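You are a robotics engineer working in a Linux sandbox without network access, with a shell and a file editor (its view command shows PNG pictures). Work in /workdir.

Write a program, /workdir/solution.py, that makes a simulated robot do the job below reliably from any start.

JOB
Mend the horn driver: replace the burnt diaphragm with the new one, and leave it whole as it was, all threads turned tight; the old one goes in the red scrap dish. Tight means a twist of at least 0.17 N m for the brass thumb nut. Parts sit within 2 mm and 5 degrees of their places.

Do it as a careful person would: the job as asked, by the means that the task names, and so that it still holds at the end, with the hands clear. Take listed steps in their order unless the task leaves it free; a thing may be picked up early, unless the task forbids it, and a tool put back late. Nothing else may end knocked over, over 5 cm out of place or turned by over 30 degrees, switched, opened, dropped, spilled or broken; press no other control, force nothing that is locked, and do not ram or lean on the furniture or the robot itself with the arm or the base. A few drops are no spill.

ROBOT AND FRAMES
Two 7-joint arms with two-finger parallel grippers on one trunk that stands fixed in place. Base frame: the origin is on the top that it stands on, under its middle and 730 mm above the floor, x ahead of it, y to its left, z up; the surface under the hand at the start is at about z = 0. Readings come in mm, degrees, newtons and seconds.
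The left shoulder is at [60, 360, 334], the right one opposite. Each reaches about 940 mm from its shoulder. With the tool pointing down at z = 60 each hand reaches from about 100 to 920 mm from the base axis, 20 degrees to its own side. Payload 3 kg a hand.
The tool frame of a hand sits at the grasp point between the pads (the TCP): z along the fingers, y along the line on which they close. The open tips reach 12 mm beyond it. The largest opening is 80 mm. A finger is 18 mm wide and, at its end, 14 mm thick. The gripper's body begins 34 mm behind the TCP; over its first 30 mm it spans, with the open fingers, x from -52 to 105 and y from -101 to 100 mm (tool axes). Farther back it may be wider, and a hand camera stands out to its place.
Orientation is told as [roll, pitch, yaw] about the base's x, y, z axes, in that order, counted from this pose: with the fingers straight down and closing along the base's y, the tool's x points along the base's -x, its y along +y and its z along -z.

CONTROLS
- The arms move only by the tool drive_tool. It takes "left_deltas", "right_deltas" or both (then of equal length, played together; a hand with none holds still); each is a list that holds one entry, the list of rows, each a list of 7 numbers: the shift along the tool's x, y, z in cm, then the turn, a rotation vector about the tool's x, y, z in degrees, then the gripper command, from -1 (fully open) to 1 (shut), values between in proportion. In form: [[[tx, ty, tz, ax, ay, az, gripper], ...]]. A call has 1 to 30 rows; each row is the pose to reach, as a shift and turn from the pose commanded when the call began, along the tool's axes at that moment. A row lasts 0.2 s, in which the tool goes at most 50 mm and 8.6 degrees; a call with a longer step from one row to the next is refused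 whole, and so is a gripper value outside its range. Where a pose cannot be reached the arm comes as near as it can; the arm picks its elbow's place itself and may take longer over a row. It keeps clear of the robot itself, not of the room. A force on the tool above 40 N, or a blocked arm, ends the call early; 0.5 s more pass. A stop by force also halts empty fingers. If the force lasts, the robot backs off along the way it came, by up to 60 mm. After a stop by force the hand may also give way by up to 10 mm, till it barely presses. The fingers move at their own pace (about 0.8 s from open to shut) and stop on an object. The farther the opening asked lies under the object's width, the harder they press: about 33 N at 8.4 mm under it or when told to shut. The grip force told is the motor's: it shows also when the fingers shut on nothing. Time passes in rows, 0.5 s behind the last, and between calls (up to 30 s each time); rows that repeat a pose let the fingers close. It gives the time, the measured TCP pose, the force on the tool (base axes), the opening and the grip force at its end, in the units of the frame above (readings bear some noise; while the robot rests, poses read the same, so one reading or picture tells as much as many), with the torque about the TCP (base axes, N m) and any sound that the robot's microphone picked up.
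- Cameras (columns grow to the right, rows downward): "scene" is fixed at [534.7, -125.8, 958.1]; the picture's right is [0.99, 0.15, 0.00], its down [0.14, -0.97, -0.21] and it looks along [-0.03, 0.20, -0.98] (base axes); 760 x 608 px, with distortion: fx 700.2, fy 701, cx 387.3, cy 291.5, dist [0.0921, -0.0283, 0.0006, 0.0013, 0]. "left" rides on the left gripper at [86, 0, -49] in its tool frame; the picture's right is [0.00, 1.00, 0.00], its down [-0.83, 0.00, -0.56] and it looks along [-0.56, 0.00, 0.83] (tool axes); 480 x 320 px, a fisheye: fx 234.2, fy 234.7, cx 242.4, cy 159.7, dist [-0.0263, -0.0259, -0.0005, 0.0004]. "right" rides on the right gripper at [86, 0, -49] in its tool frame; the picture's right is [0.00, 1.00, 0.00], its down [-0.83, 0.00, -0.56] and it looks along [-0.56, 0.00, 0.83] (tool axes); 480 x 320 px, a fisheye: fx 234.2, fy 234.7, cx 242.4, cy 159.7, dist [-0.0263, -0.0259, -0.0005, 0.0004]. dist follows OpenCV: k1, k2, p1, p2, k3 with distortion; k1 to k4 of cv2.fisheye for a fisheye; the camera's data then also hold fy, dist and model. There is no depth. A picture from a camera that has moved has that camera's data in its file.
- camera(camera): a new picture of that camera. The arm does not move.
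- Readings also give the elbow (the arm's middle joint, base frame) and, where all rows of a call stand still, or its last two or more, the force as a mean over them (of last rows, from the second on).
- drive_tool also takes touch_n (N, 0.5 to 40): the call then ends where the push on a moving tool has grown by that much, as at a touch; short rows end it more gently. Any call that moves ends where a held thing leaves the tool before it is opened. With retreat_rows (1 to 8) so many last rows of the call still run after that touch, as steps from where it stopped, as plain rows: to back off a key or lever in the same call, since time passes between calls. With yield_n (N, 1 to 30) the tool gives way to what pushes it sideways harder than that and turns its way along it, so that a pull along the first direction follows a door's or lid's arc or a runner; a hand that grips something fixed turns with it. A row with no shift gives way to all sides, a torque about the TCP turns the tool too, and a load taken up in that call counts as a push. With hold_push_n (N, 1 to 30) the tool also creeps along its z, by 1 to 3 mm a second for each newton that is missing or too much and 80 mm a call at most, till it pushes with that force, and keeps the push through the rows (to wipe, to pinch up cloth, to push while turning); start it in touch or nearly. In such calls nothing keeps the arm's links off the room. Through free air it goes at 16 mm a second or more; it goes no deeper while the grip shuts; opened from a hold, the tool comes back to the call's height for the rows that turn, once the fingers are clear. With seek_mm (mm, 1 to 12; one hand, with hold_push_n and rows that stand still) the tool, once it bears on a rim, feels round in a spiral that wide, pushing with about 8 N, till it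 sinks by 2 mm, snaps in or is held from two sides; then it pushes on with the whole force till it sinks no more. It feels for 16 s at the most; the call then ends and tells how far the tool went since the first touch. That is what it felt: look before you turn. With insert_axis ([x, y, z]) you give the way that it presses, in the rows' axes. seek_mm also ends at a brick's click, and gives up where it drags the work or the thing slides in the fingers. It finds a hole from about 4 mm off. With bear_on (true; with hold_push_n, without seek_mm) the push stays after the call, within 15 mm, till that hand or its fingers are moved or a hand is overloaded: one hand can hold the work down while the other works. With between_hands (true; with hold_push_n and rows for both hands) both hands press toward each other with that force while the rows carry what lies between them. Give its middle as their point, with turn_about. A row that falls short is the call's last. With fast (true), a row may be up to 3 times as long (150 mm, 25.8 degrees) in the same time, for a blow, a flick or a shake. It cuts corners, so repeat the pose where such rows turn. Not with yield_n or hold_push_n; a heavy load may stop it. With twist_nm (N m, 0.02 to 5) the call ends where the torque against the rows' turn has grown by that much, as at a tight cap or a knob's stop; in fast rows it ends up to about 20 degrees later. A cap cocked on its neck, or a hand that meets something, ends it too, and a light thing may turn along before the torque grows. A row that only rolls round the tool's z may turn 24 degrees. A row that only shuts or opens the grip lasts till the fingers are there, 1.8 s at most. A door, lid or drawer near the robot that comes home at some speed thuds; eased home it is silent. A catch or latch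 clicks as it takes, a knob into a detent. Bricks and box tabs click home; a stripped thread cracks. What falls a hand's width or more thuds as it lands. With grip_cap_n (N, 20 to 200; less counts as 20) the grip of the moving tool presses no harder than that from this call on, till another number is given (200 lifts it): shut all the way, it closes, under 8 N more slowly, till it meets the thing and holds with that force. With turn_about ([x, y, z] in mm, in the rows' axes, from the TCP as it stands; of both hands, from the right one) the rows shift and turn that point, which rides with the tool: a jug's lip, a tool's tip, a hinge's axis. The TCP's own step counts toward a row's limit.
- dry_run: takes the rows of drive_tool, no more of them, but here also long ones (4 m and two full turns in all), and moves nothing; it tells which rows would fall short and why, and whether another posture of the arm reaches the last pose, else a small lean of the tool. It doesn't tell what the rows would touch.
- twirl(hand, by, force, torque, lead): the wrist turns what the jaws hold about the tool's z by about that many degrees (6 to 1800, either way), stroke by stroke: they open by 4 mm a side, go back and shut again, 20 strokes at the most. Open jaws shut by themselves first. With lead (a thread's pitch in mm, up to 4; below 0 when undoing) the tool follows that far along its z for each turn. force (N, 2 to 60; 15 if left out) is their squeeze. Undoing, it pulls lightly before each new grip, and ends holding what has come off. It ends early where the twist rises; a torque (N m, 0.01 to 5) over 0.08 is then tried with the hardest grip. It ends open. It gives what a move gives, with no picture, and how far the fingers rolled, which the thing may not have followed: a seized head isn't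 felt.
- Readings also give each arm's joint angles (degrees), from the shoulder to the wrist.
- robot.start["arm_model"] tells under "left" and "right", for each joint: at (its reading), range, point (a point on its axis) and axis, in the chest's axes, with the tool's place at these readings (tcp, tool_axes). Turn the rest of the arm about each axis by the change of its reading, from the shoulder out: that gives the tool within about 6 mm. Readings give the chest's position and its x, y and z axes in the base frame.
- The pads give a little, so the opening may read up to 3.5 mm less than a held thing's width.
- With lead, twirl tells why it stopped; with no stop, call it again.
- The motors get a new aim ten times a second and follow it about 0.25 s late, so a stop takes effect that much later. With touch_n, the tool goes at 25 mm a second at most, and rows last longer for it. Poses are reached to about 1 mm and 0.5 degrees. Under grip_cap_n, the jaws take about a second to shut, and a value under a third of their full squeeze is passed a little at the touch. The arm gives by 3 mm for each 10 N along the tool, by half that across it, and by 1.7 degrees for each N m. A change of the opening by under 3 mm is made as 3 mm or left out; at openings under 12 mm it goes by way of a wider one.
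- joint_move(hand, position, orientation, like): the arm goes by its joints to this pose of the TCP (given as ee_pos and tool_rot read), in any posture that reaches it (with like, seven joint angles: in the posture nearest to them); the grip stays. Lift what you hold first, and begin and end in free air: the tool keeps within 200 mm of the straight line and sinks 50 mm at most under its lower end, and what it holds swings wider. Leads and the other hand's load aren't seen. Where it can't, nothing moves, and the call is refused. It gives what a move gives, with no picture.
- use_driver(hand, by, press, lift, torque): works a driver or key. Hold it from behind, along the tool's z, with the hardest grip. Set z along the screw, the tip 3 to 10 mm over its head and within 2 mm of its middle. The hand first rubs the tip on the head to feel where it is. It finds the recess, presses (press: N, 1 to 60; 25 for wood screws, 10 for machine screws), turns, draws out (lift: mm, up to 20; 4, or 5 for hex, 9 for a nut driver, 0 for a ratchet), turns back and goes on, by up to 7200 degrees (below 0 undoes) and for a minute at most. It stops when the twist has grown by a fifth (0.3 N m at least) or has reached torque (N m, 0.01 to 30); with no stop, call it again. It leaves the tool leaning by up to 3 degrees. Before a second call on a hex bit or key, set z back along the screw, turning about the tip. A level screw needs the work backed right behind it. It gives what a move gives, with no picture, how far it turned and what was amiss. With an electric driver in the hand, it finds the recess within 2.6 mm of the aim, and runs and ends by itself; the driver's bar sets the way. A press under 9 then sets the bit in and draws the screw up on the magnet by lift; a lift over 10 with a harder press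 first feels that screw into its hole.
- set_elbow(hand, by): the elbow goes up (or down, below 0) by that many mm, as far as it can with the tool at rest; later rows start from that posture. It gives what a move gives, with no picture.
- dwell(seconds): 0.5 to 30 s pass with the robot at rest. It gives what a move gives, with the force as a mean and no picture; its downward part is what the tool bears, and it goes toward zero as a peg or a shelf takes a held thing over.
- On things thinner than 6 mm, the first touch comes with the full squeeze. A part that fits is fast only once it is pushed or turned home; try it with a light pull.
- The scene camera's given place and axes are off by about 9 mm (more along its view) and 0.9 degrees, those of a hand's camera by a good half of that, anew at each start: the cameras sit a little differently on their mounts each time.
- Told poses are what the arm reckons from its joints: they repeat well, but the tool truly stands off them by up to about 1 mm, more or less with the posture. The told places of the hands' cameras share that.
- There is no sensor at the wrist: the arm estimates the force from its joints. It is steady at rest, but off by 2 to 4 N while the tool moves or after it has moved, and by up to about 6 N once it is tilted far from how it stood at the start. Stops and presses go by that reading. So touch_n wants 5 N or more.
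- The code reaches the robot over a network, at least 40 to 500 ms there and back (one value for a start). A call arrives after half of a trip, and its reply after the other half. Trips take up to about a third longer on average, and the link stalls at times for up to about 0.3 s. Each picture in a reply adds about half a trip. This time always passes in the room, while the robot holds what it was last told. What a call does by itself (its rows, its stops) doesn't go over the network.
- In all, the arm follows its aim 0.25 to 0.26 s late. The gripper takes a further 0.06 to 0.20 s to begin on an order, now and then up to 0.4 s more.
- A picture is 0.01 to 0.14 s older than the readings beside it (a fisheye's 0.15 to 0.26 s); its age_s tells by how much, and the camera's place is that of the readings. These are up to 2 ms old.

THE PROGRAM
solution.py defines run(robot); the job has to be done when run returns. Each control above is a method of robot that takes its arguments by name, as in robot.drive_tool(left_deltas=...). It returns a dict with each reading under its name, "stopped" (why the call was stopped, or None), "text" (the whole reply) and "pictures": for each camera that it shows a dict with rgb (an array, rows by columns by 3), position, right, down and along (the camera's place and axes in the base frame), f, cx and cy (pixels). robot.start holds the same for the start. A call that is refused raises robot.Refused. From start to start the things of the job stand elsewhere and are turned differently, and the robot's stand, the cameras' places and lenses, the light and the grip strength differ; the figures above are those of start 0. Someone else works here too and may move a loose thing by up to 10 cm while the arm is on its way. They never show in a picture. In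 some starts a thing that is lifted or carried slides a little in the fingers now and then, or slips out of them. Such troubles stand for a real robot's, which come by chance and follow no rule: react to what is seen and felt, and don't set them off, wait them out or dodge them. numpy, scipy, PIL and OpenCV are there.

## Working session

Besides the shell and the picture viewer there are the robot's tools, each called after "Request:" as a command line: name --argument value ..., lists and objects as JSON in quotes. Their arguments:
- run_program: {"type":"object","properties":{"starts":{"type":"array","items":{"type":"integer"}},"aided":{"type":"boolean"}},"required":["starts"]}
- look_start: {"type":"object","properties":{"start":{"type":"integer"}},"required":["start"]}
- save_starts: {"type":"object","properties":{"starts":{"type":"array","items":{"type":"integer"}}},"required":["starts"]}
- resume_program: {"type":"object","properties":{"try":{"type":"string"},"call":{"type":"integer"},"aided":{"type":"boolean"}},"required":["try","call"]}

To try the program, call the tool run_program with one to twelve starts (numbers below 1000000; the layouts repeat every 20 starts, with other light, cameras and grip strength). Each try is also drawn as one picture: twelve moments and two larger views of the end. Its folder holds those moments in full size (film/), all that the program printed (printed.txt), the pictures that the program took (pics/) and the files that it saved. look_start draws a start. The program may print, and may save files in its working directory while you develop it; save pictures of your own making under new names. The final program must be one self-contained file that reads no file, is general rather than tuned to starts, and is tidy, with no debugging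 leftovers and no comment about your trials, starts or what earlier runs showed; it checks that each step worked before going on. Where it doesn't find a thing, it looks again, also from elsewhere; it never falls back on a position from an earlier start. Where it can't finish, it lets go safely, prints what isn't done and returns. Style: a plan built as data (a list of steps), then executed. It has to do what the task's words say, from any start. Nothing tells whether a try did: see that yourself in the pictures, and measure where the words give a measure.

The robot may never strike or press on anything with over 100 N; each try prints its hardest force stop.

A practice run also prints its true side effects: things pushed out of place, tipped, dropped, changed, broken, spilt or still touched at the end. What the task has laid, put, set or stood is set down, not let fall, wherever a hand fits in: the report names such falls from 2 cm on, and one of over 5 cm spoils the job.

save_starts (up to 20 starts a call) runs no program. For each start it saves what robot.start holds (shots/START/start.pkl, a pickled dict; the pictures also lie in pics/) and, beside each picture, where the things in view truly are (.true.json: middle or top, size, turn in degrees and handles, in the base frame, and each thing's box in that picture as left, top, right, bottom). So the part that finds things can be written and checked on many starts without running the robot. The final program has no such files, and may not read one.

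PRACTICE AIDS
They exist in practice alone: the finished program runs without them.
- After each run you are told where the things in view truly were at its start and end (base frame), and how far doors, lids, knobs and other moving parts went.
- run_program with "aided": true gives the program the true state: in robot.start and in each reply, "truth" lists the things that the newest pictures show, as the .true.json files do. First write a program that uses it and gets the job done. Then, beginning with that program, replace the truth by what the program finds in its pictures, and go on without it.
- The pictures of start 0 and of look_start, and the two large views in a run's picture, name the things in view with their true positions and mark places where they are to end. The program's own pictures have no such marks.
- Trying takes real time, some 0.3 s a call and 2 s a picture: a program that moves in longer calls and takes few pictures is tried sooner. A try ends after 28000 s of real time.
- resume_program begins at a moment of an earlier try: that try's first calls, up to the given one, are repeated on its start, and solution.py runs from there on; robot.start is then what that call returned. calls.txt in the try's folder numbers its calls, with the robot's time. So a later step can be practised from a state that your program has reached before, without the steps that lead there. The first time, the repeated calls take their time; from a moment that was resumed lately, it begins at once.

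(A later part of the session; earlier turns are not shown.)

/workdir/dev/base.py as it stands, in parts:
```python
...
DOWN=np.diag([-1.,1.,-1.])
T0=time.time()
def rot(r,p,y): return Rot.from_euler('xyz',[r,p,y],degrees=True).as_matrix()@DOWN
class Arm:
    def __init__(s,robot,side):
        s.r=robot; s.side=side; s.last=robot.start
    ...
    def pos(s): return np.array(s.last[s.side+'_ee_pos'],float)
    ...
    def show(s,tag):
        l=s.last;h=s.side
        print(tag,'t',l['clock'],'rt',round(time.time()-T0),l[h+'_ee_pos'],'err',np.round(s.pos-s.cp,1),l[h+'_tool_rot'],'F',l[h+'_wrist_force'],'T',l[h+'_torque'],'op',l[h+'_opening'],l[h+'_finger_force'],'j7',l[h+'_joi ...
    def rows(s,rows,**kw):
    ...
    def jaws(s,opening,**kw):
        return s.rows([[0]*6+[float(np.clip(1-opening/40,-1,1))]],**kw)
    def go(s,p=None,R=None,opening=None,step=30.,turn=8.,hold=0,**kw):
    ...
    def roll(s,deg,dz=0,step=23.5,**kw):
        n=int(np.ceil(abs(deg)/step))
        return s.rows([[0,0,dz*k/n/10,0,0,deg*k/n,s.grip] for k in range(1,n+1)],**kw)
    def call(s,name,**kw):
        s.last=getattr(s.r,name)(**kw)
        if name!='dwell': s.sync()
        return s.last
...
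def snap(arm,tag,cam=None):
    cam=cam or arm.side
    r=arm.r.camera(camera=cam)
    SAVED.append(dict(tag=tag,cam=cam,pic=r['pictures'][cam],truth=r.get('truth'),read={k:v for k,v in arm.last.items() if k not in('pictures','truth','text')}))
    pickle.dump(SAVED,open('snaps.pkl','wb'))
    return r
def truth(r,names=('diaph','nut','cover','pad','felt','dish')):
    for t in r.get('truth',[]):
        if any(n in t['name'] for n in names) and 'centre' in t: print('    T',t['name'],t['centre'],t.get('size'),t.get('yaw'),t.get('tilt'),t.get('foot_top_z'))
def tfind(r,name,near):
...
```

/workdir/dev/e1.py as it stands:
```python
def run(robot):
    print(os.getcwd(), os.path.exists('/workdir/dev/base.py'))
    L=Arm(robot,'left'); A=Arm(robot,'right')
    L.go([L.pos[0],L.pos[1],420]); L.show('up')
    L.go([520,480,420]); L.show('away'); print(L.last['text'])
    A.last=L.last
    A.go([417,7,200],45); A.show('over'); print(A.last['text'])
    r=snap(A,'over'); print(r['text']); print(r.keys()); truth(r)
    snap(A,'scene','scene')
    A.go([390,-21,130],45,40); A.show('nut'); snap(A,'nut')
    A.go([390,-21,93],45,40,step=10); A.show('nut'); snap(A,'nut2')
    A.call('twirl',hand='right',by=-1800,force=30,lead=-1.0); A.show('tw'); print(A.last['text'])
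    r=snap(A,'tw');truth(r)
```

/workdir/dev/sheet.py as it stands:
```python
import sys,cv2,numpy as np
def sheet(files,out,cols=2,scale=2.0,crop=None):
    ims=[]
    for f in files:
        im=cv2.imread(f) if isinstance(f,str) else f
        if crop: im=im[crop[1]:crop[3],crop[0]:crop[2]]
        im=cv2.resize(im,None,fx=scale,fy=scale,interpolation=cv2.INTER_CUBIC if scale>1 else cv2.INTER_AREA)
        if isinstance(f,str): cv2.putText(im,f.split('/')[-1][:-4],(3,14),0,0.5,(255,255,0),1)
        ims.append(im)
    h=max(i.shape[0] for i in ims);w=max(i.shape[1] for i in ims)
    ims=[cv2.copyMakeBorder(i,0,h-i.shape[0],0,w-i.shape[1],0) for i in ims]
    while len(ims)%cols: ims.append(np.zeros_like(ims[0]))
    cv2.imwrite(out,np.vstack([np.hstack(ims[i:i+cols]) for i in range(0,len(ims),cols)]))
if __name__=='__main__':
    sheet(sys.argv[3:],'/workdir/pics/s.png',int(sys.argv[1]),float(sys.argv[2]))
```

View /workdir/pics/s.png

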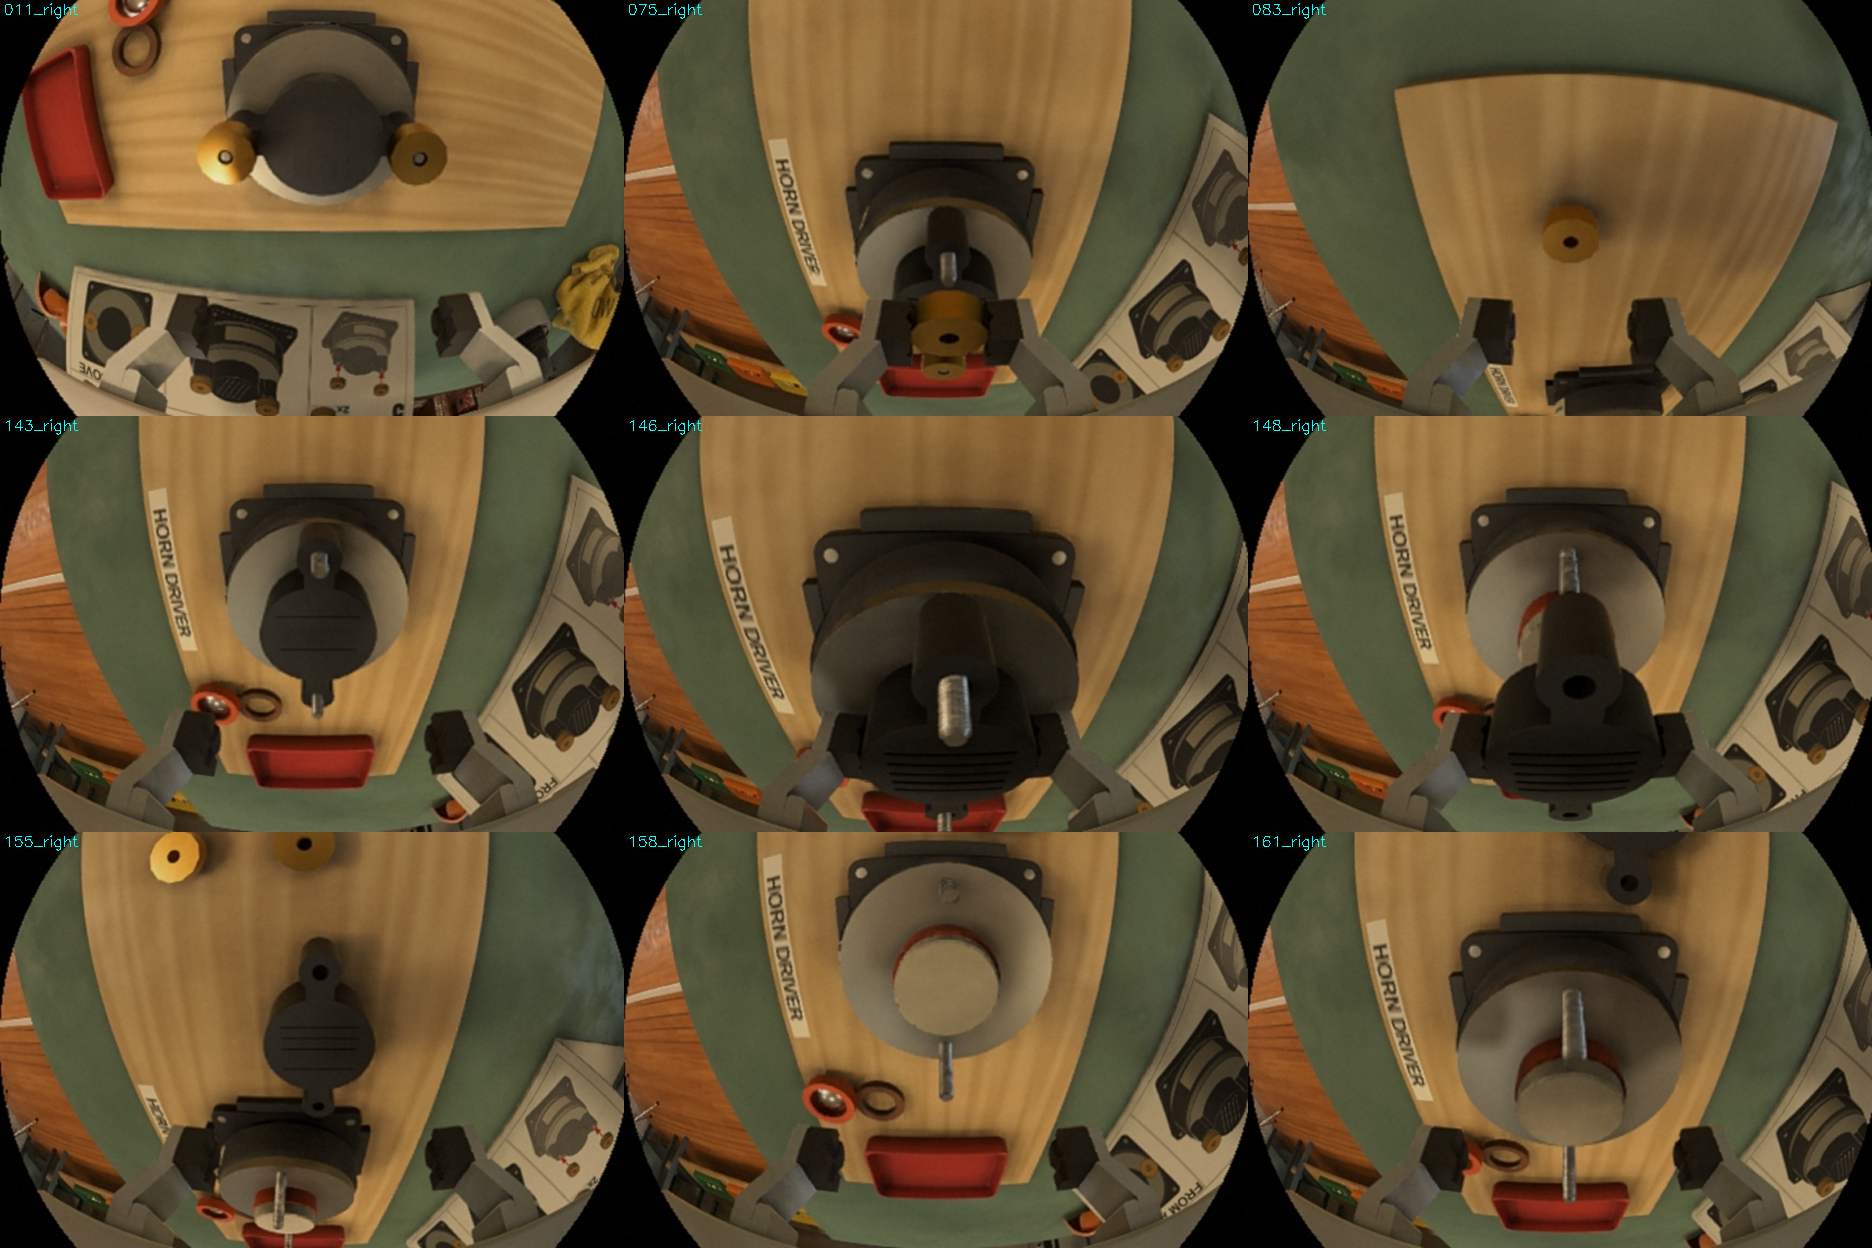

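```bash
cd /workdir; python3 - <<'EOF'
s=open('dev/base.py').read()
s=s.replace("T0=time.time()\n","T0=time.time()\nLOG=open('log.txt','w')\ndef log(*a): print(*a,file=LOG,flush=True)\n")
s=s.replace("        print(tag,'t'","        log(tag,'t'").replace("print('    T'","log('    T'")
open('dev/base.py','w').write(s)
EOF
cat > dev/e4.py <<'EOF'
U=np.array([.7071,.7071,0]); V=np.array([-.7071,.7071,0]); Z=np.array([0,0,1.])
def tget(r,name,near=None):
    c=[t for t in r['truth'] if name in t['name'] and 'centre' in t]
    if near is None: return c[0]
    return min(c,key=lambda t:np.linalg.norm(np.array(t['centre'][:2])-near[:2]))
def cen(r,name,near=None): return np.array(tget(r,name,near)['centre'])
def at(p,z): return np.array([p[0],p[1],z])
def view(A,p,top,tag,yaw=45,h=55,ahead=30,**kw):
    d=np.array([np.cos(np.radians(yaw)),np.sin(np.radians(yaw)),0])
    A.go(at(p,top+h)+ahead*d,yaw,hold=1,**kw); return snap(A,tag)
def down(A,z,tag,f=6):
    A.go(at(A.cp,z+4),step=8); A.go(at(A.cp,z-4),step=1,touch_n=f); A.show(tag+' down exp %.1f'%z)
def stroke(A,deg,dz,first=False):
    rows=[]
    n=int(np.ceil(abs(deg)/23.5))
    if not first:
        rows+=[[0,0,0,0,0,0,0.15]]+[[0,0,0,0,0,-deg*k/n,0.15] for k in range(1,n+1)]+[[0,0,0,0,0,-deg,1]]
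    a0=0 if first else -deg
    rows+=[[0,0,dz*k/n/10,0,0,a0+deg*k/n,1] for k in range(1,n+1)]
    A.rows(rows,grip_cap_n=22)
def unscrew(A,c,tag):
    A.go(at(c,130),45,38,hold=1)
    c=cen(snap(A,tag+' above'),'nut',c)
    A.go(at(c,93.5),45,36,step=15,hold=1); snap(A,tag+' at')
    A.roll(95); A.jaws(0,grip_cap_n=22)
    for i in range(12):
        stroke(A,-280,-280/360,i==0); A.show('turn')
        if i>=7:
            A.go(A.cp+[0,0,3],step=3,hold=2); A.show('pull')
            if A.last['right_wrist_force'][2]>-4: break
            A.go(A.cp-[0,0,3])
    A.go(A.cp+[0,0,14],step=7); A.show('lift')
    A.roll(185); snap(A,tag+' held')
def seat(A,name,goal,z,tag,lift):
    r=snap(A,tag+' held over'); c=cen(r,name,A.pos); off=c-A.pos; log(tag,'offset',off,tget(r,name,A.pos))
    A.go(at(goal-off,z+lift+4),hold=1); snap(A,tag+' over')
    A.go(at(A.cp,z+lift-3),step=1,touch_n=6); A.show(tag+' enter')
    if not A.last['stopped']:
        A.go(at(A.cp,z-3),step=1.5,touch_n=7); A.show(tag+' seat exp %.1f'%z)
    truth(snap(A,tag+' seated'),[name])
    if A.pos[2]>z+1.5:
        A.rows([[0]*6+[A.grip]]*2,hold_push_n=8,seek_mm=4); A.show(tag+' seek'); log(A.last['text'].split('\n')[-3:])
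        truth(snap(A,tag+' seated2'),[name])
def run(robot):
    L=Arm(robot,'left'); A=Arm(robot,'right')
    L.go([L.pos[0],L.pos[1],420]); L.go([520,480,420])
    A.go([417,7,220],45,hold=1); snap(A,'cal0'); snap(A,'scene','scene')
    A.go([417+25,7+25,150],45,hold=1); snap(A,'cal1')
    A.go([417-25,7+25,150],135,hold=1); snap(A,'cal2')
    A.go([417-25,7-25,150],225,hold=1); snap(A,'cal3')
    A.go([417,7,170],135); A.go([417,7,170],45)
    A.go([417+25,7-25,150],-45,hold=1); snap(A,'cal4')
    A.go([417,7,150],rot(0,-25,45),hold=1); snap(A,'cal5')
    A.go([417+50,7+50,140],rot(0,20,45),hold=1); snap(A,'cal6')
    M=np.array([417,7,0.])
    parks=dict(n0=M-225*U-70*V,n1=M-225*U+50*V,cover=M-135*U+35*V,pad=M-135*U-60*V)
    for k,c in (('n0',M-39*U),('n1',M+39*U)):
        unscrew(A,c,k)
        A.go(at(parks[k],125),45); down(A,23.5,k)
        A.jaws(40); A.go(at(parks[k],70),hold=1); snap(A,k+' parked')
        A.go(at(parks[k],140))
    A.go(at(M,140),45,75,hold=1); M=cen(snap(A,'nonuts'),'cover')
    A.go(at(M,76),45,step=15,hold=1); snap(A,'cover at'); A.jaws(0,grip_cap_n=25); A.show('cover')
    A.go(A.cp+[0,0,50],step=5,touch_n=15); snap(A,'cover held')
    A.go(at(parks['cover'],125),45); down(A,30,'cover')
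    A.jaws(75); A.go(at(A.cp,140))
    c=cen(view(A,M,75,'pad view'),'pad')
    A.go(at(c,115),45,60); A.go(at(c,79),step=12,hold=1); snap(A,'pad at'); A.jaws(0,grip_cap_n=20); A.show('pad')
    A.go(at(c,125),step=8); truth(snap(A,'pad held'),['pad','burnt'])
    A.go(at(parks['pad'],125),45); down(A,25,'pad')
    A.jaws(60); A.go(at(A.cp,70),hold=1); snap(A,'pad parked'); A.go(at(A.cp,140))
    c=cen(view(A,M,75,'burnt view'),'burnt')
    A.go(at(c,115),45,62); A.go(at(c,68.5),step=12,hold=1); snap(A,'burnt at'); A.jaws(0,grip_cap_n=20); A.show('burnt')
    A.go(at(c,80),step=2,touch_n=20); A.show('burnt lift'); A.go(at(c,125),step=10); r=snap(A,'burnt held'); truth(r,['burnt'])
    A.go([540,130,150],hold=1); t=tget(snap(A,'dish view'),'dish'); c=np.array(t['centre'])
    y=(t['yaw']-45+90)%180-90+45
    A.go(at(c,110),y,hold=1); t=tget(snap(A,'dish view2'),'dish'); c=np.array(t['centre'])
    A.go(at(c,70),y); down(A,32.5,'burnt'); A.jaws(56); A.go(at(c,130),hold=1); truth(snap(A,'dish after'),['burnt','dish'])
    A.go(at(A.cp,140),45,66)
    view(A,M,75,'empty view'); view(A,M,75,'empty view2',yaw=-45,ahead=40); A.go(at(A.cp,150),45)
    A.go([600,40,160],hold=1); c=cen(snap(A,'new far'),'new dia')
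    view(A,c,30,'new v1',h=65); view(A,c,30,'new v2',yaw=-45,h=65); A.go(at(A.cp,130),45); r=view(A,c,30,'new v3',yaw=135,h=65,ahead=10)
    t=tget(r,'new dia'); c=np.array(t['centre']); log(t)
    tilt=t['tilt'] if t['tilt']>4 else 0
    R=Rot.from_rotvec(U*tilt,degrees=True).as_matrix()@rot(0,0,135); n=-R[:,2]
    A.go(c+n*55,R,hold=1); r=snap(A,'new v4'); t=tget(r,'new dia'); log(t)
    if np.linalg.norm(c-t['centre'])>3: log('MOVED'); c=np.array(t['centre']); A.go(c+n*55,R,hold=1)
    A.go(c+n*25,R,step=10); A.go(c+n*11.5,R,step=2,touch_n=6,hold=1); A.show('new at'); snap(A,'new at')
    A.jaws(0,grip_cap_n=20); A.show('new grip'); A.go(A.cp+[0,0,40],step=8); truth(snap(A,'new held'),['new'])
    A.go(at(A.cp,125),135); A.go(at(M,125),45,hold=1); M=cen(snap(A,'new held2'),'magnet')
    seat(A,'new dia',M,69,'new',6)
    A.jaws(60); A.go(at(A.cp,125),step=12); truth(view(A,M,75,'new in'),['new'])
    for k,name,top,zg,op,zs,lift in (('pad','pad',21,25,60,79,3),('cover','cover',33,30,75,76,37)):
        A.go(at(parks[k],140),45,op); t=tget(view(A,parks[k],top,k+' view back'),name); c=np.array(t['centre'])
        A.go(at(c,70),t['yaw'] if k=='cover' else 45); A.go(at(c,zg),step=12,hold=1); snap(A,k+' at back'); A.jaws(0,grip_cap_n=20); A.show(k+' regrip')
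        A.go(at(c,130),step=15); A.go(at(M,130),45,hold=1)
        seat(A,name,M,zs,k,lift)
        A.jaws(op); A.go(at(A.cp,130),step=12); r=view(A,M,75,k+' in'); truth(r,[name]); M=cen(r,'magnet')
    for k,s in (('n0',M-39*U),('n1',M+39*U)):
        A.go(at(A.cp,140));A.go(at(parks[k],140),45,42); c=cen(view(A,parks[k],23,k+' view back'),'nut',parks[k])
        A.go(at(c,60),45); A.go(at(c,23.5),step=12,hold=1); snap(A,k+' at back'); A.jaws(0,grip_cap_n=22); A.show(k+' regrip')
        A.go(at(c,125),step=15); A.go(at(s,125),45,hold=1)
        seat(A,'nut',s,99.5,k,7)
        A.roll(-185)
        for i in range(6):
            stroke(A,280,280/360,i==0); A.show('turn')
        truth(snap(A,k+' run down'),['nut'])
        for i in range(3):
            A.call('twirl',hand='right',by=900,force=22,lead=1.0,torque=0.25); A.show('twirl'); log(A.last['text'].split('\n')[-4:])
            if A.last['stopped']: break
        A.grip=1-A.opening/40
        truth(snap(A,k+' tight'),['nut'])
        A.go(at(A.cp,135),step=10)
        j=A.last['right_joint angles'][-1]
        if j<-60: A.roll(100)
        A.go(None,45)
    view(A,M,93,'end')
EOF
cat dev/base.py dev/e4.py > solution.py; python3 -m py_compile solution.py
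```

```text
(no output)
```

Request:
run_program --starts '[2,5,9,14,7,18]' --aided true

```text
start 2: the program ran to its end; ended at 553 s after 248 calls; force stops 0; side effects: none; picture: runs/005_start2/film.png
truly, at the start (base frame, mm): new diaphragm middle [633.0, 48.0, 14.0], turned -173.0 degrees; driver cover middle [417.0, 7.0, 67.0], turned 45.0 degrees; brass thumb nut middle [390.0, -21.0, 86.0], turned 45.0 degrees; brass thumb nut middle [445.0, 35.0, 86.0], turned 45.0 degrees; red scrap dish top [575.0, 158.0, 13.0], turned 45.0 degrees; red scrap dish middle [575.0, 158.0, 20.0], turned 45.0 degrees; horn driver magnet middle [417.0, 7.0, 51.0], turned 45.0 degrees; horn driver leaflet middle [296.0, 298.0, 133.0], turned 34.0 degrees; driver repair board middle [421.0, 3.0, 8.0], turned 45.0 degrees; orange cloth middle [492.0, 518.0, 19.0], its own corners [[582.0, 475.0, 1.0], [563.0, 558.0, 1.0], [448.0, 513.0, 23.0], [507.0, 464.0, 1.0]], 22% lying open
truly, at the end (base frame, mm): new diaphragm middle [417.0, 5.0, 58.0], turned 91.0 degrees; driver cover middle [416.0, 5.0, 67.0], turned 45.0 degrees; brass thumb nut middle [389.0, -22.0, 86.0], turned -92.0 degrees; brass thumb nut middle [444.0, 33.0, 86.0], turned -93.0 degrees; burnt diaphragm middle [575.0, 157.0, 22.0], turned 45.0 degrees; red scrap dish top [574.0, 156.0, 13.0], turned 45.0 degrees; horn driver magnet middle [416.0, 5.0, 51.0], turned 45.0 degrees; driver repair board middle [420.0, 2.0, 8.0], turned 45.0 degrees; red scrap dish middle [574.0, 156.0, 20.0], turned 45.0 degrees; horn driver leaflet middle [296.0, 298.0, 133.0], turned 34.0 degrees; orange cloth middle [492.0, 518.0, 19.0], its own corners [[582.0, 475.0, 1.0], [563.0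, 558.0, 1.0], [448.0, 513.0, 23.0], [507.0, 464.0, 1.0]], 22% lying open

start 5: the program ran to its end; ended at 619 s after 247 calls; force stops 0; side effects: none; picture: runs/005_start5/film.png
truly, at the start (base frame, mm): new diaphragm middle [627.0, 35.0, 10.0], turned -65.0 degrees; driver cover middle [417.0, 7.0, 67.0], turned 45.0 degrees; brass thumb nut middle [390.0, -21.0, 86.0], turned 45.0 degrees; brass thumb nut middle [445.0, 35.0, 86.0], turned 45.0 degrees; red scrap dish top [575.0, 158.0, 13.0], turned 45.0 degrees; red scrap dish middle [575.0, 158.0, 20.0], turned 45.0 degrees; horn driver magnet middle [417.0, 7.0, 51.0], turned 45.0 degrees; horn driver leaflet middle [232.0, 254.0, 133.0], turned 43.0 degrees; driver repair board middle [421.0, 3.0, 8.0], turned 45.0 degrees; orange cloth middle [492.0, 518.0, 19.0], its own corners [[582.0, 475.0, 1.0], [563.0, 558.0, 1.0], [448.0, 513.0, 23.0], [507.0, 464.0, 1.0]], 22% lying open
truly, at the end (base frame, mm): new diaphragm middle [416.0, 7.0, 58.0], turned -154.0 degrees; driver cover middle [416.0, 7.0, 67.0], turned 45.0 degrees; brass thumb nut middle [389.0, -21.0, 86.0], turned -94.0 degrees; brass thumb nut middle [444.0, 34.0, 86.0], turned -91.0 degrees; burnt diaphragm middle [575.0, 158.0, 22.0], turned 45.0 degrees; red scrap dish top [574.0, 157.0, 13.0], turned 45.0 degrees; horn driver magnet middle [416.0, 7.0, 51.0], turned 45.0 degrees; driver repair board middle [420.0, 3.0, 8.0], turned 45.0 degrees; red scrap dish middle [574.0, 157.0, 20.0], turned 45.0 degrees; horn driver leaflet middle [232.0, 254.0, 133.0], turned 43.0 degrees; orange cloth middle [492.0, 518.0, 19.0], its own corners [[582.0, 475.0, 1.0], [563.0, 558.0, 1.0], [448.0, 513.0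, 23.0], [507.0, 464.0, 1.0]], 22% lying open

start 9: the program ran to its end; ended at 615 s after 249 calls; force stops 0; side effects: none; picture: runs/005_start9/film.png
truly, at the start (base frame, mm): new diaphragm middle [566.0, 33.0, 18.0], turned 4.0 degrees; driver cover middle [417.0, 7.0, 67.0], turned 45.0 degrees; brass thumb nut middle [390.0, -21.0, 86.0], turned 45.0 degrees; brass thumb nut middle [445.0, 35.0, 86.0], turned 45.0 degrees; red scrap dish top [575.0, 158.0, 13.0], turned 45.0 degrees; red scrap dish middle [575.0, 158.0, 20.0], turned 45.0 degrees; horn driver magnet middle [417.0, 7.0, 51.0], turned 45.0 degrees; driver repair board middle [421.0, 3.0, 8.0], turned 45.0 degrees; horn driver leaflet middle [260.0, 276.0, 133.0], turned 46.0 degrees; orange cloth middle [492.0, 518.0, 19.0], its own corners [[582.0, 475.0, 1.0], [563.0, 558.0, 1.0], [448.0, 513.0, 23.0], [507.0, 464.0, 1.0]], 22% lying open
truly, at the end (base frame, mm): new diaphragm middle [417.0, 6.0, 58.0], turned -88.0 degrees; driver cover middle [417.0, 6.0, 67.0], turned 45.0 degrees; brass thumb nut middle [389.0, -22.0, 86.0], turned -112.0 degrees; brass thumb nut middle [445.0, 34.0, 86.0], turned -99.0 degrees; burnt diaphragm middle [576.0, 157.0, 22.0], turned 45.0 degrees; red scrap dish top [575.0, 157.0, 13.0], turned 45.0 degrees; horn driver magnet middle [417.0, 6.0, 51.0], turned 45.0 degrees; driver repair board middle [421.0, 3.0, 8.0], turned 45.0 degrees; red scrap dish middle [575.0, 157.0, 20.0], turned 45.0 degrees; horn driver leaflet middle [260.0, 276.0, 133.0], turned 46.0 degrees; orange cloth middle [492.0, 518.0, 19.0], its own corners [[582.0, 475.0, 1.0], [563.0, 558.0, 1.0], [448.0, 513.0, 23.0], [507.0, 464.0, 1.0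]], 22% lying open

start 14: the program ran to its end; ended at 691 s after 250 calls; force stops 0; side effects: none; picture: runs/005_start14/film.png
truly, at the start (base frame, mm): new diaphragm middle [628.0, 64.0, 18.0], turned 144.0 degrees; driver cover middle [417.0, 7.0, 67.0], turned 45.0 degrees; brass thumb nut middle [390.0, -21.0, 86.0], turned 45.0 degrees; brass thumb nut middle [445.0, 35.0, 86.0], turned 45.0 degrees; red scrap dish top [492.0, 151.0, 13.0], turned 77.0 degrees; red scrap dish middle [492.0, 151.0, 20.0], turned 77.0 degrees; orange cloth middle [491.0, 519.0, 19.0], its own corners [[582.0, 476.0, 1.0], [563.0, 558.0, 1.0], [447.0, 513.0, 23.0], [507.0, 464.0, 1.0]], 22% lying open; horn driver leaflet middle [270.0, 279.0, 133.0], turned 50.0 degrees; horn driver magnet middle [417.0, 7.0, 51.0], turned 45.0 degrees; driver repair board middle [421.0, 4.0, 8.0], turned 45.0 degrees
truly, at the end (base frame, mm): new diaphragm middle [416.0, 6.0, 58.0], turned 54.0 degrees; driver cover middle [416.0, 5.0, 67.0], turned 45.0 degrees; brass thumb nut middle [388.0, -21.0, 86.0], turned -104.0 degrees; brass thumb nut middle [443.0, 34.0, 86.0], turned -100.0 degrees; burnt diaphragm middle [491.0, 149.0, 22.0], turned 84.0 degrees; red scrap dish top [491.0, 150.0, 13.0], turned 77.0 degrees; horn driver magnet middle [416.0, 6.0, 51.0], turned 45.0 degrees; driver repair board middle [419.0, 2.0, 8.0], turned 45.0 degrees; red scrap dish middle [491.0, 150.0, 20.0], turned 77.0 degrees; horn driver leaflet middle [270.0, 279.0, 133.0], turned 50.0 degrees; orange cloth middle [491.0, 519.0, 19.0], its own corners [[582.0, 476.0, 1.0], [563.0, 558.0, 1.0], [447.0, 513.0, 23.0], [507.0, 464.0, 1.0]], 22% lying open

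start 7: the program ran to its end; ended at 562 s after 247 calls; force stops 0; side effects: none; picture: runs/005_start7/film.png
truly, at the start (base frame, mm): new diaphragm middle [598.0, -10.0, 9.0], turned -20.0 degrees; driver cover middle [417.0, 7.0, 67.0], turned 45.0 degrees; brass thumb nut middle [390.0, -21.0, 86.0], turned 45.0 degrees; brass thumb nut middle [445.0, 35.0, 86.0], turned 45.0 degrees; red scrap dish top [575.0, 158.0, 13.0], turned 45.0 degrees; red scrap dish middle [575.0, 158.0, 20.0], turned 45.0 degrees; horn driver leaflet middle [272.0, 261.0, 133.0], turned 58.0 degrees; orange cloth middle [491.0, 519.0, 19.0], its own corners [[582.0, 476.0, 1.0], [563.0, 558.0, 1.0], [447.0, 513.0, 23.0], [507.0, 464.0, 1.0]], 22% lying open; horn driver magnet middle [417.0, 7.0, 51.0], turned 45.0 degrees; driver repair board middle [421.0, 4.0, 8.0], turned 45.0 degrees
truly, at the end (base frame, mm): new diaphragm middle [417.0, 5.0, 58.0], turned -111.0 degrees; driver cover middle [417.0, 5.0, 67.0], turned 45.0 degrees; brass thumb nut middle [389.0, -23.0, 86.0], turned -93.0 degrees; brass thumb nut middle [444.0, 33.0, 86.0], turned -95.0 degrees; burnt diaphragm middle [576.0, 157.0, 22.0], turned 45.0 degrees; red scrap dish top [574.0, 156.0, 13.0], turned 45.0 degrees; horn driver magnet middle [417.0, 5.0, 51.0], turned 45.0 degrees; driver repair board middle [420.0, 2.0, 8.0], turned 45.0 degrees; red scrap dish middle [574.0, 156.0, 20.0], turned 45.0 degrees; horn driver leaflet middle [272.0, 261.0, 133.0], turned 58.0 degrees; orange cloth middle [491.0, 519.0, 19.0], its own corners [[582.0, 476.0, 1.0], [563.0, 558.0, 1.0], [447.0, 513.0, 23.0], [507.0, 464.0, 1.0]], 22% lying open

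start 18: the program ran to its end; ended at 586 s after 248 calls; force stops 0; side effects: none; picture: runs/005_start18/film.png
truly, at the start (base frame, mm): new diaphragm middle [541.0, 60.0, 19.0], turned 45.0 degrees; driver cover middle [417.0, 7.0, 67.0], turned 45.0 degrees; brass thumb nut middle [390.0, -21.0, 86.0], turned 45.0 degrees; brass thumb nut middle [445.0, 35.0, 86.0], turned 45.0 degrees; red scrap dish top [575.0, 158.0, 13.0], turned 45.0 degrees; horn driver leaflet middle [277.0, 283.0, 133.0], turned 57.0 degrees; red scrap dish middle [575.0, 158.0, 20.0], turned 45.0 degrees; horn driver magnet middle [417.0, 7.0, 51.0], turned 45.0 degrees; orange cloth middle [491.0, 519.0, 19.0], its own corners [[582.0, 476.0, 1.0], [563.0, 558.0, 1.0], [447.0, 513.0, 23.0], [507.0, 464.0, 1.0]], 22% lying open; driver repair board middle [421.0, 4.0, 8.0], turned 45.0 degrees
truly, at the end (base frame, mm): new diaphragm middle [541.0, 59.0, 19.0], turned 45.0 degrees; driver cover middle [417.0, 6.0, 67.0], turned 45.0 degrees; brass thumb nut middle [390.0, -21.0, 86.0], turned -100.0 degrees; brass thumb nut middle [445.0, 34.0, 86.0], turned -102.0 degrees; burnt diaphragm middle [575.0, 157.0, 22.0], turned 45.0 degrees; red scrap dish top [575.0, 156.0, 13.0], turned 44.0 degrees; horn driver magnet middle [417.0, 6.0, 51.0], turned 45.0 degrees; driver repair board middle [421.0, 3.0, 8.0], turned 45.0 degrees; red scrap dish middle [575.0, 156.0, 20.0], turned 44.0 degrees; horn driver leaflet middle [277.0, 283.0, 133.0], turned 57.0 degrees; orange cloth middle [491.0, 519.0, 19.0], its own corners [[582.0, 476.0, 1.0], [563.0, 558.0, 1.0], [447.0, 513.0, 23.0], [507.0, 464.0, 1.0]], 22% lying open
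```

```bash
cd /workdir; cat > dev/short.sh <<'EOF'
#!/bin/bash
sed -e 's/, /,/g' -e 's/stopped in row \([0-9]*\) (right hand): the force on the tool changed by as much as was asked.*/TOUCH\1/' -e 's/ rt [0-9]*//' -e 's/\[44.0,44.0,17.0\]//;s/\[25.0,25.0,14.0\]//;s/\[41.0,41.0,12.0\]//;s/\[96.0,54.0,24.0\]//' -e 's/\.0\([],]\)/\1/g' -e 's/ err \[[^]]*\]//' -e "s/'chest [^']*'//g"
EOF
chmod +x dev/short.sh
for s in 2 5 9 14 7 18; do tail -1 runs/005_start$s/log.txt | cut -c1-10; grep twirl runs/005_start$s/log.txt | tail -1 | cut -c1-30; done; grep -v '^turn' runs/005_start2/log.txt | dev/short.sh | cut -c1-260 | sed -n '9,100p'
```

```text
    T bras
twirl t 549.5 rt 2045 [444.2, 
    T bras
twirl t 613.8 rt 2222 [443.6, 
    T bras
twirl t 609.4 rt 2259 [444.0, 
    T bras
twirl t 686.4 rt 2767 [443.5, 
    T bras
twirl t 558.0 rt 1927 [444.2, 
    T bras
twirl t 581.6 rt 2126 [444.7, 
pad t 206.7 [416.2,6,79.1] [-0.2,-0.2,45] F [-0.2,1.5,1.2] T [-0.15,-0.06,0.1] op 30.7 11.5 j7 -38.1  
    T felt pad [416,6,115]  45.0 0 [109,121]
    T burnt diaphragm [417,6,58]  45.0 0 [49,66]
pad down exp 25.0 t 215.0 [363.1,-130.7,25] [-0.2,-0.1,45] F [-1.8,0.8,1.3] T [-0.03,-0.27,0.1] op 27.6 20.0 j7 -61.1 TOUCH7
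burnt t 225.1 [417.1,5.8,68.4] [0.2,0.1,45.1] F [-1.2,0.1,-1.8] T [-0.02,-0.22,0.09] op 43.4 20.8 j7 -38.0  
burnt lift t 226.9 [416.9,6.7,80] [0.2,0.1,45.1] F [-0.8,0.2,-3.3] T [-0.03,-0.07,-0.04] op 43.4 20.1 j7 -36.9  
    T burnt diaphragm [418,6,114]  45.0 0 [105,122]
burnt down exp 32.5 t 236.5 [575,158.1,32.6] [0.2,0.1,45.1] F [-1.9,-2.1,1.8] T [0.18,-0.16,0.11] op 43.4 20.0 j7 -23.9 TOUCH8
    T burnt diaphragm [575,158,22]  45.0 0 [13,30]
    T red scrap dish [575,157,20] [95,130,22] 45.0 0 [9,31]
{'name': 'new diaphragm','centre': [633,47,13],'size': ,'yaw': -173,'tilt': 31,'foot_top_z': [-10,36]}
{'name': 'new diaphragm','centre': [633,47,13],'size': ,'yaw': -173,'tilt': 31,'foot_top_z': [-10,36]}
new at t 267.1 [637.5,42.4,22.9] [0,-30.5,135] F [-1.4,-1,2.4] T [0.12,-0.38,0.08] op 66.4 0.0 j7 -137.6  
new grip t 269.2 [637.5,42.3,22.8] [-0.1,-30.6,135] F [-2.1,-1,0.8] T [0.12,-0.34,-0.02] op 42.3 20.0 j7 -137.7  
    T new diaphragm [632,47,53]  -173.0 31 [30,76]
new offset [  0.2   0.1 -16.6] {'name': 'new diaphragm','centre': [417,5,108],'size': ,'yaw': 90,'tilt': 0,'foot_top_z': [99,116]}
new enter t 279.3 [416.5,5.7,74.1] [0,-0.2,45.1] F [-1.9,-0.6,-0.4] T [0.11,-0.24,-0.05] op 41.9 18.6 j7 -44.1 TOUCH7
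    T new diaphragm [417,5,58]  90.0 0 [49,66]
new seek t 283.9 [418.5,6,73.5] [0.1,0.1,45.8] F [-3.1,-1.9,0.3] T [0.1,-0.34,0.14] op 41.9 19.1 j7 -44.6 stopped in row 2 (right hand): it sank and bears again,or is held from two sides; the commanded pose is now the measured one 
[,,'stopped in row 2 (right hand): it sank and bears again,or is held from two sides; the commanded pose is now the measured one']
    T new diaphragm [418,6,58]  91.0 0 [49,66]
    T new diaphragm [418,6,58]  91.0 0 [49,66]
pad regrip t 295.8 [363.5,-130.1,24.9] [0.1,0.1,45] F [-1.8,-1.6,1] T [0.06,-0.26,0.06] op 28.1 18.0 j7 -64.1  
pad offset [-0.5  0.1 -9.4] {'name': 'felt pad','centre': [416,6,120],'size': ,'yaw': 45,'tilt': 0,'foot_top_z': [114,126]}
pad enter t 302.9 [417.1,5.7,79] [0.1,0.1,45] F [-0.8,-0.7,2.1] T [0.2,-0.12,0.11] op 28.0 17.7 j7 -42.9  
pad seat exp 79.0 t 304.1 [417,5.9,78.8] [0.1,0.1,45] F [-1.8,-0.7,2.7] T [0.22,-0.17,0.1] op 28.0 17.6 j7 -42.9 TOUCH2
    T felt pad [417,6,69]  45.0 0 [63,75]
    T felt pad [417,6,69]  45.0 0 [63,75]
cover regrip t 315.9 [297.3,-64.1,29] [-0.2,-0.1,45] F [-0.4,0.8,0.6] T [-0.12,-0.1,0.18] op 53.6 17.3 j7 -49.4  
cover offset [ 0.2  0.6 -7.7] {'name': 'driver cover','centre': [417,6,122],'size': ,'yaw': 45,'tilt': 0,'foot_top_z': [110,134]}
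cover enter t 322.8 [416.4,5.1,110.4] [-0.2,-0.1,45] F [-0.3,-0.7,1.8] T [0.07,-0.06,0.16] op 53.6 17.8 j7 -40.1  
cover seat exp 76.0 t 328.6 [416.8,5.4,75.3] [-0.2,-0.1,45] F [-1.9,2,2.1] T [-0.27,-0.38,0.19] op 53.6 16.9 j7 -42.2 TOUCH25
    T driver cover [417,6,67]  45.0 0 [55,79]
    T driver cover [417,6,67]  45.0 0 [55,79]
n0 regrip t 341.6 [307,-203.3,22.6] [0.3,-0.1,45] F [-2.3,2.2,-0.2] T [-0.15,-0.36,0.11] op 24.4 20.0 j7 -76.5  
n0 offset [-0.2  0.4 -6.6] {'name': 'brass thumb nut','centre': [389,-21,118],'size': ,'yaw': -81,'tilt': 0,'foot_top_z': [111,125]}
n0 enter t 348.9 [389.9,-22.6,103] [0.2,-0.1,45] F [-3.1,2.6,0.8] T [-0.16,-0.31,0.22] op 24.4 19.4 j7 -40.6  
n0 seat exp 99.5 t 350.3 [389.4,-22.1,98.6] [0.3,-0.1,45.1] F [-2.4,2.7,2.5] T [-0.15,-0.2,0.18] op 24.4 19.6 j7 -41.0 TOUCH5
    T brass thumb nut [390,-22,92]  -81.0 0 [85,99]
    T brass thumb nut [222,-117,16]  -83.0 0 [9,23]
    T brass thumb nut [389,-22,87]  44.0 0 [80,94]
    T brass thumb nut [222,-118,16]  -83.0 0 [9,23]
twirl t 439.6 [389.6,-22,93.7] [0.3,0.1,41.2] F [-1.9,0.7,-0.5] T [-0.11,-0.29,0.1] op 38.8 0.0 j7 -33.4 the twist at the wrist rose to the torque asked for 
[,'fingers rolled: 482.0','strokes: 5','stopped: the twist at the wrist rose to the torque asked for']
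    T brass thumb nut [389,-22,86]  -92.0 0 [79,93]
    T brass thumb nut [222,-118,16]  -83.0 0 [9,23]
n1 regrip t 450.4 [222,-118.3,23.5] [0,0,45.2] F [0.4,-0.7,0.5] T [0.05,-0.01,0.02] op 24.1 20.7 j7 -53.0  
n1 offset [ 0.2  0.1 -7.4] {'name': 'brass thumb nut','centre': [445,34,117],'size': ,'yaw': -83,'tilt': 0,'foot_top_z': [110,124]}
n1 enter t 458.2 [444.3,33.2,103.6] [0,0,45.2] F [-1.8,-0.8,1.4] T [0.19,-0.35,0.31] op 24.1 20.6 j7 -31.5  
n1 seat exp 99.5 t 459.6 [444.2,33.4,99.7] [0.1,0,45.3] F [-3.1,0.7,-0.6] T [-0.06,-0.36,0.33] op 23.9 20.8 j7 -31.9 TOUCH4
    T brass thumb nut [389,-22,86]  -92.0 0 [79,93]
    T brass thumb nut [444,33,92]  -84.0 0 [85,99]
    T brass thumb nut [389,-22,86]  -92.0 0 [79,93]
    T brass thumb nut [444,33,87]  39.0 0 [80,94]
twirl t 549.5 [444.2,33.4,94.6] [0,0.3,41.3] F [-2.7,0.3,-0.2] T [-0.03,-0.38,-0.05] op 38.8 0.1 j7 -31.1 the twist at the wrist rose to the torque asked for 
[,'fingers rolled: 482.0','strokes: 5','stopped: the twist at the wrist rose to the torque asked for']
    T brass thumb nut [389,-22,86]  -92.0 0 [79,93]
    T brass thumb nut [444,33,86]  -93.0 0 [79,93]
```

```bash
cd /workdir; grep -n -A9 'new dia.*box' runs/005_start18/log.txt | head -14| dev/short.sh | cut -c1-220; grep -h 'seek\|MOVED' runs/005_*/log.txt | dev/short.sh | cut -c1-250; grep -h -A1 twirl runs/005_start{5,9,14}/log.txt | dev/short.sh | cut -c1-200
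```

```text
n1 seek t 502.0 [443.7,33.3,99.4] [0,-0.3,45.1] F [-3.2,-2.6,3.1] T [-0.21,0.33,0.06] op 23.8 19.8 j7 -30.7 stopped in row 2 (right hand): it sank and bears again,or is held from two sides; the commanded pose is now the measured one 
n1 seek t 490.9 [445.8,34.7,99.7] [0,0,44.5] F [-1.2,0.2,-0.2] T [0.2,-0.12,0.18] op 23.8 22.0 j7 -31.3 stopped in row 2 (right hand): it sank and bears again,or is held from two sides; the commanded pose is now the measured one 
new seek t 283.9 [418.5,6,73.5] [0.1,0.1,45.8] F [-3.1,-1.9,0.3] T [0.1,-0.34,0.14] op 41.9 19.1 j7 -44.6 stopped in row 2 (right hand): it sank and bears again,or is held from two sides; the commanded pose is now the measured one 
twirl t 496.7 [388.8,-20.6,93.6] [0.2,-0.1,38.8] F [-0.6,-0.7,-1.2] T [-0.16,0.01,-0.03] op 37.8 0.0 j7 -29.5 the twist at the wrist rose to the torque asked for 
[,'fingers rolled: 496.0','strokes: 5','stopped: the twist at the wrist rose to the torque asked for']
--
twirl t 613.8 [443.6,33.9,93.3] [0.2,0.1,41.5] F [-1.3,-1.9,-0.4] T [0.04,-0.12,0] op 37.9 0.0 j7 -31.9 the twist at the wrist rose to the torque asked for 
[,'fingers rolled: 472.0','strokes: 5','stopped: the twist at the wrist rose to the torque asked for']
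--
twirl t 472.4 [389.8,-20.9,94.9] [0.2,0.4,-7.4] F [-1.2,0.3,-1.4] T [-0.15,-0.1,0.01] op 37.8 0.0 j7 11.0  
[,,'fingers rolled: 711.0','strokes: 8']
twirl t 484.6 [389.8,-20.9,94.7] [0.1,0.4,-11.8] F [-0.1,0.7,-0.2] T [-0.11,-0.08,0.03] op 38.2 0.1 j7 15.1 the twist at the wrist rose to the torque asked for 
[,'fingers rolled: 2.0','strokes: 2','stopped: the twist at the wrist rose to the torque asked for']
--
twirl t 609.4 [444,33.9,93.3] [0,-0.3,123] F [0.5,-0.2,-1.4] T [-0.06,0.1,-0.03] op 37.8 0.0 j7 -97.2 the twist at the wrist rose to the torque asked for 
[,'fingers rolled: 544.0','strokes: 6','stopped: the twist at the wrist rose to the torque asked for']
--
twirl t 473.8 [388.8,-21.1,93.7] [0.2,0.5,31.6] F [1.1,0.6,0.8] T [-0.14,0.07,-0.03] op 37.4 0.1 j7 -22.6 the twist at the wrist rose to the torque asked for 
[,'fingers rolled: 506.0','strokes: 6','stopped: the twist at the wrist rose to the torque asked for']
--
twirl t 610.5 [443.3,33.3,93.3] [0,0,69.2] F [1.1,0.2,-0.1] T [-0.39,0.14,0.05] op 37.8 0.1 j7 -58.3  
[,,'fingers rolled: 599.0','strokes: 6']
twirl t 673.5 [443.5,33.3,94] [0,-0.5,67] F [0.4,1.8,0.1] T [-0.41,-0.04,0] op 37.8 0.0 j7 -58.2  
[,,'fingers rolled: 416.0','strokes: 8']
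twirl t 686.4 [443.5,33.5,93.9] [0,-0.5,63.1] F [-0.5,1.2,0] T [-0.27,-0.12,-0.2] op 37.8 0.1 j7 -54.6 the twist at the wrist rose to the torque asked for 
[,'fingers rolled: 2.0','strokes: 2','stopped: the twist at the wrist rose to the torque asked for']
```

```bash
cd /workdir; grep  -A4 '^new at' runs/005_start18/log.txt | dev/short.sh | cut -c1-220; for s in 5 9 14 7; do grep -h -A1 '^new at' runs/005_start$s/log.txt | dev/short.sh | cut -c1-150; grep -h '^new offset' runs/005_start$s/log.txt| dev/short.sh | cut -c1-150; done; grep -h -B3 -A3 'n1 seek' runs/005_start{5,14}/log.txt | dev/short.sh | cut -c1-150
cat > dev/snaps.py <<'EOF'
import pickle,cv2,numpy as np,sys
sys.path.insert(0,'/workdir/dev')
from sheet import sheet
def load(run): return pickle.load(open(f'/workdir/runs/{run}/snaps.pkl','rb'))
def get(run,tag):
    return [s for s in load(run) if s['tag']==tag][0]
def bgr(s,label=''):
    im=np.ascontiguousarray(s['pic']['rgb'][...,::-1]); cv2.putText(im,label+' '+s['tag'],(3,12),0,0.4,(255,255,0),1); return im
EOF
python3 -c "
import sys;sys.path.insert(0,'dev')
from snaps import *
ims=[bgr(get('005_start2',t),'2') for t in ['pad held','pad parked','burnt view','dish after','empty view','new v1','new v3','new held','new in']]+[bgr(get('005_start18',t),'18') for t in ['new v3','new at','new held']]
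sheet(ims,'pics/s.png',3,1.3)"
```

```text
new at t 277.5 [541,59.9,43.3] [-0.3,-0.2,135] F [-0.2,0.1,-0.9] T [0.11,-0.01,-0.01] op 66.5 0.0 j7 -120.4 TOUCH3
new grip t 281.1 [540.7,60,42.9] [-0.3,-0.2,135] F [-0.2,0,-1.9] T [0.07,0.02,-0.02] op 0.0 1.7 j7 -120.4  
    T new diaphragm [541,60,19]  45.0 0 [10,27]
new offset [ 123.3   53.4 -105.5] {'name': 'new diaphragm','centre': [541,60,19],'size': ,'yaw': 45,'tilt': 0,'foot_top_z': [10,27]}
new enter t 291.7 [293.9,-46.7,72.7] [0,0.1,45.2] F [0.1,0,1] T [0.08,0.04,0] op 0.0 1.9 j7 -35.2  
new at t 303.1 [627.5,33.4,21.9] [-0.2,-7.1,135] F [0.8,-0.9,-2.6] T [0.04,0.25,0.11] op 66.4 0.1 j7 -128.8  
new grip t 305.8 [627.6,33.3,20.9] [-0.2,-7.1,135] F [0.5,-1.5,-2.8] T [0.08,0.25,0.14] op 42.6 18.4 j7 -128.8  
new offset [  0.5  -0.4 -10.7] {'name': 'new diaphragm','centre': [417,6,114],'size': ,'yaw': -154,'tilt': 0,'foot_top_z': [105,122]}
new at t 271.0 [566.3,33.1,29.1] [0.1,0,134.8] F [0.6,0.1,1.8] T [0.05,-0.03,0.17] op 66.2 0.0 j7 -122.2  
new grip t 273.4 [566.3,33.1,29.1] [0.1,0,134.8] F [0.6,0,1.7] T [0.05,-0.03,0.16] op 42.5 18.0 j7 -122.2  
new offset [  0.3  -0.4 -10.9] {'name': 'new diaphragm','centre': [417,7,114],'size': ,'yaw': -86,'tilt': 2,'foot_top_z': [104,124]}
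new at t 282.2 [627.7,62.9,29.3] [0.2,-0.2,135] F [0.2,0.2,1.8] T [-0.04,-0.22,0.05] op 65.9 0.1 j7 -120.3  
new grip t 284.7 [627.8,62.9,29.4] [0.2,-0.2,135] F [0.1,0.3,1.9] T [-0.02,-0.24,0.05] op 42.8 20.2 j7 -120.2  
new offset [ -0.1   0.2 -11.8] {'name': 'new diaphragm','centre': [417,6,113],'size': ,'yaw': 54,'tilt': 0,'foot_top_z': [104,121]}
new at t 274.1 [597.4,-10.8,20.7] [0,0.1,134.7] F [-0.5,0.9,-0.1] T [-0.16,-0.03,0.1] op 66.5 0.0 j7 -128.6  
new grip t 276.3 [597.4,-10.8,20.8] [0,0.1,134.7] F [-0.5,0.9,-0.1] T [-0.14,-0.04,0.1] op 43.3 17.5 j7 -128.6  
new offset [ -0.2  -0.2 -12.2] {'name': 'new diaphragm','centre': [416,6,113],'size': ,'yaw': -111,'tilt': 0,'foot_top_z': [104,122]}
n1 enter t 495.6 [445.2,34.3,105.3] [0,0.1,45] F [0.5,0.4,1.8] T [-0.13,0.21,-0.02] op 23.8 19.4 j7 -29.8 TOUCH8
    T brass thumb nut [389,-21,86]  -104.0 0 [79,93]
    T brass thumb nut [445,34,98]  -90.0 0 [91,105]
n1 seek t 502.0 [443.7,33.3,99.4] [0,-0.3,45.1] F [-3.2,-2.6,3.1] T [-0.21,0.33,0.06] op 23.8 19.8 j7 -30.7 stopped in row 2 (right hand): it sank and
[,,'stopped in row 2 (right hand): it sank and bears again,or is held from two sides; the commanded pose is now the measured one']
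    T brass thumb nut [388,-22,86]  -104.0 0 [79,93]
    T brass thumb nut [443,33,92]  -90.0 0 [85,99]
```

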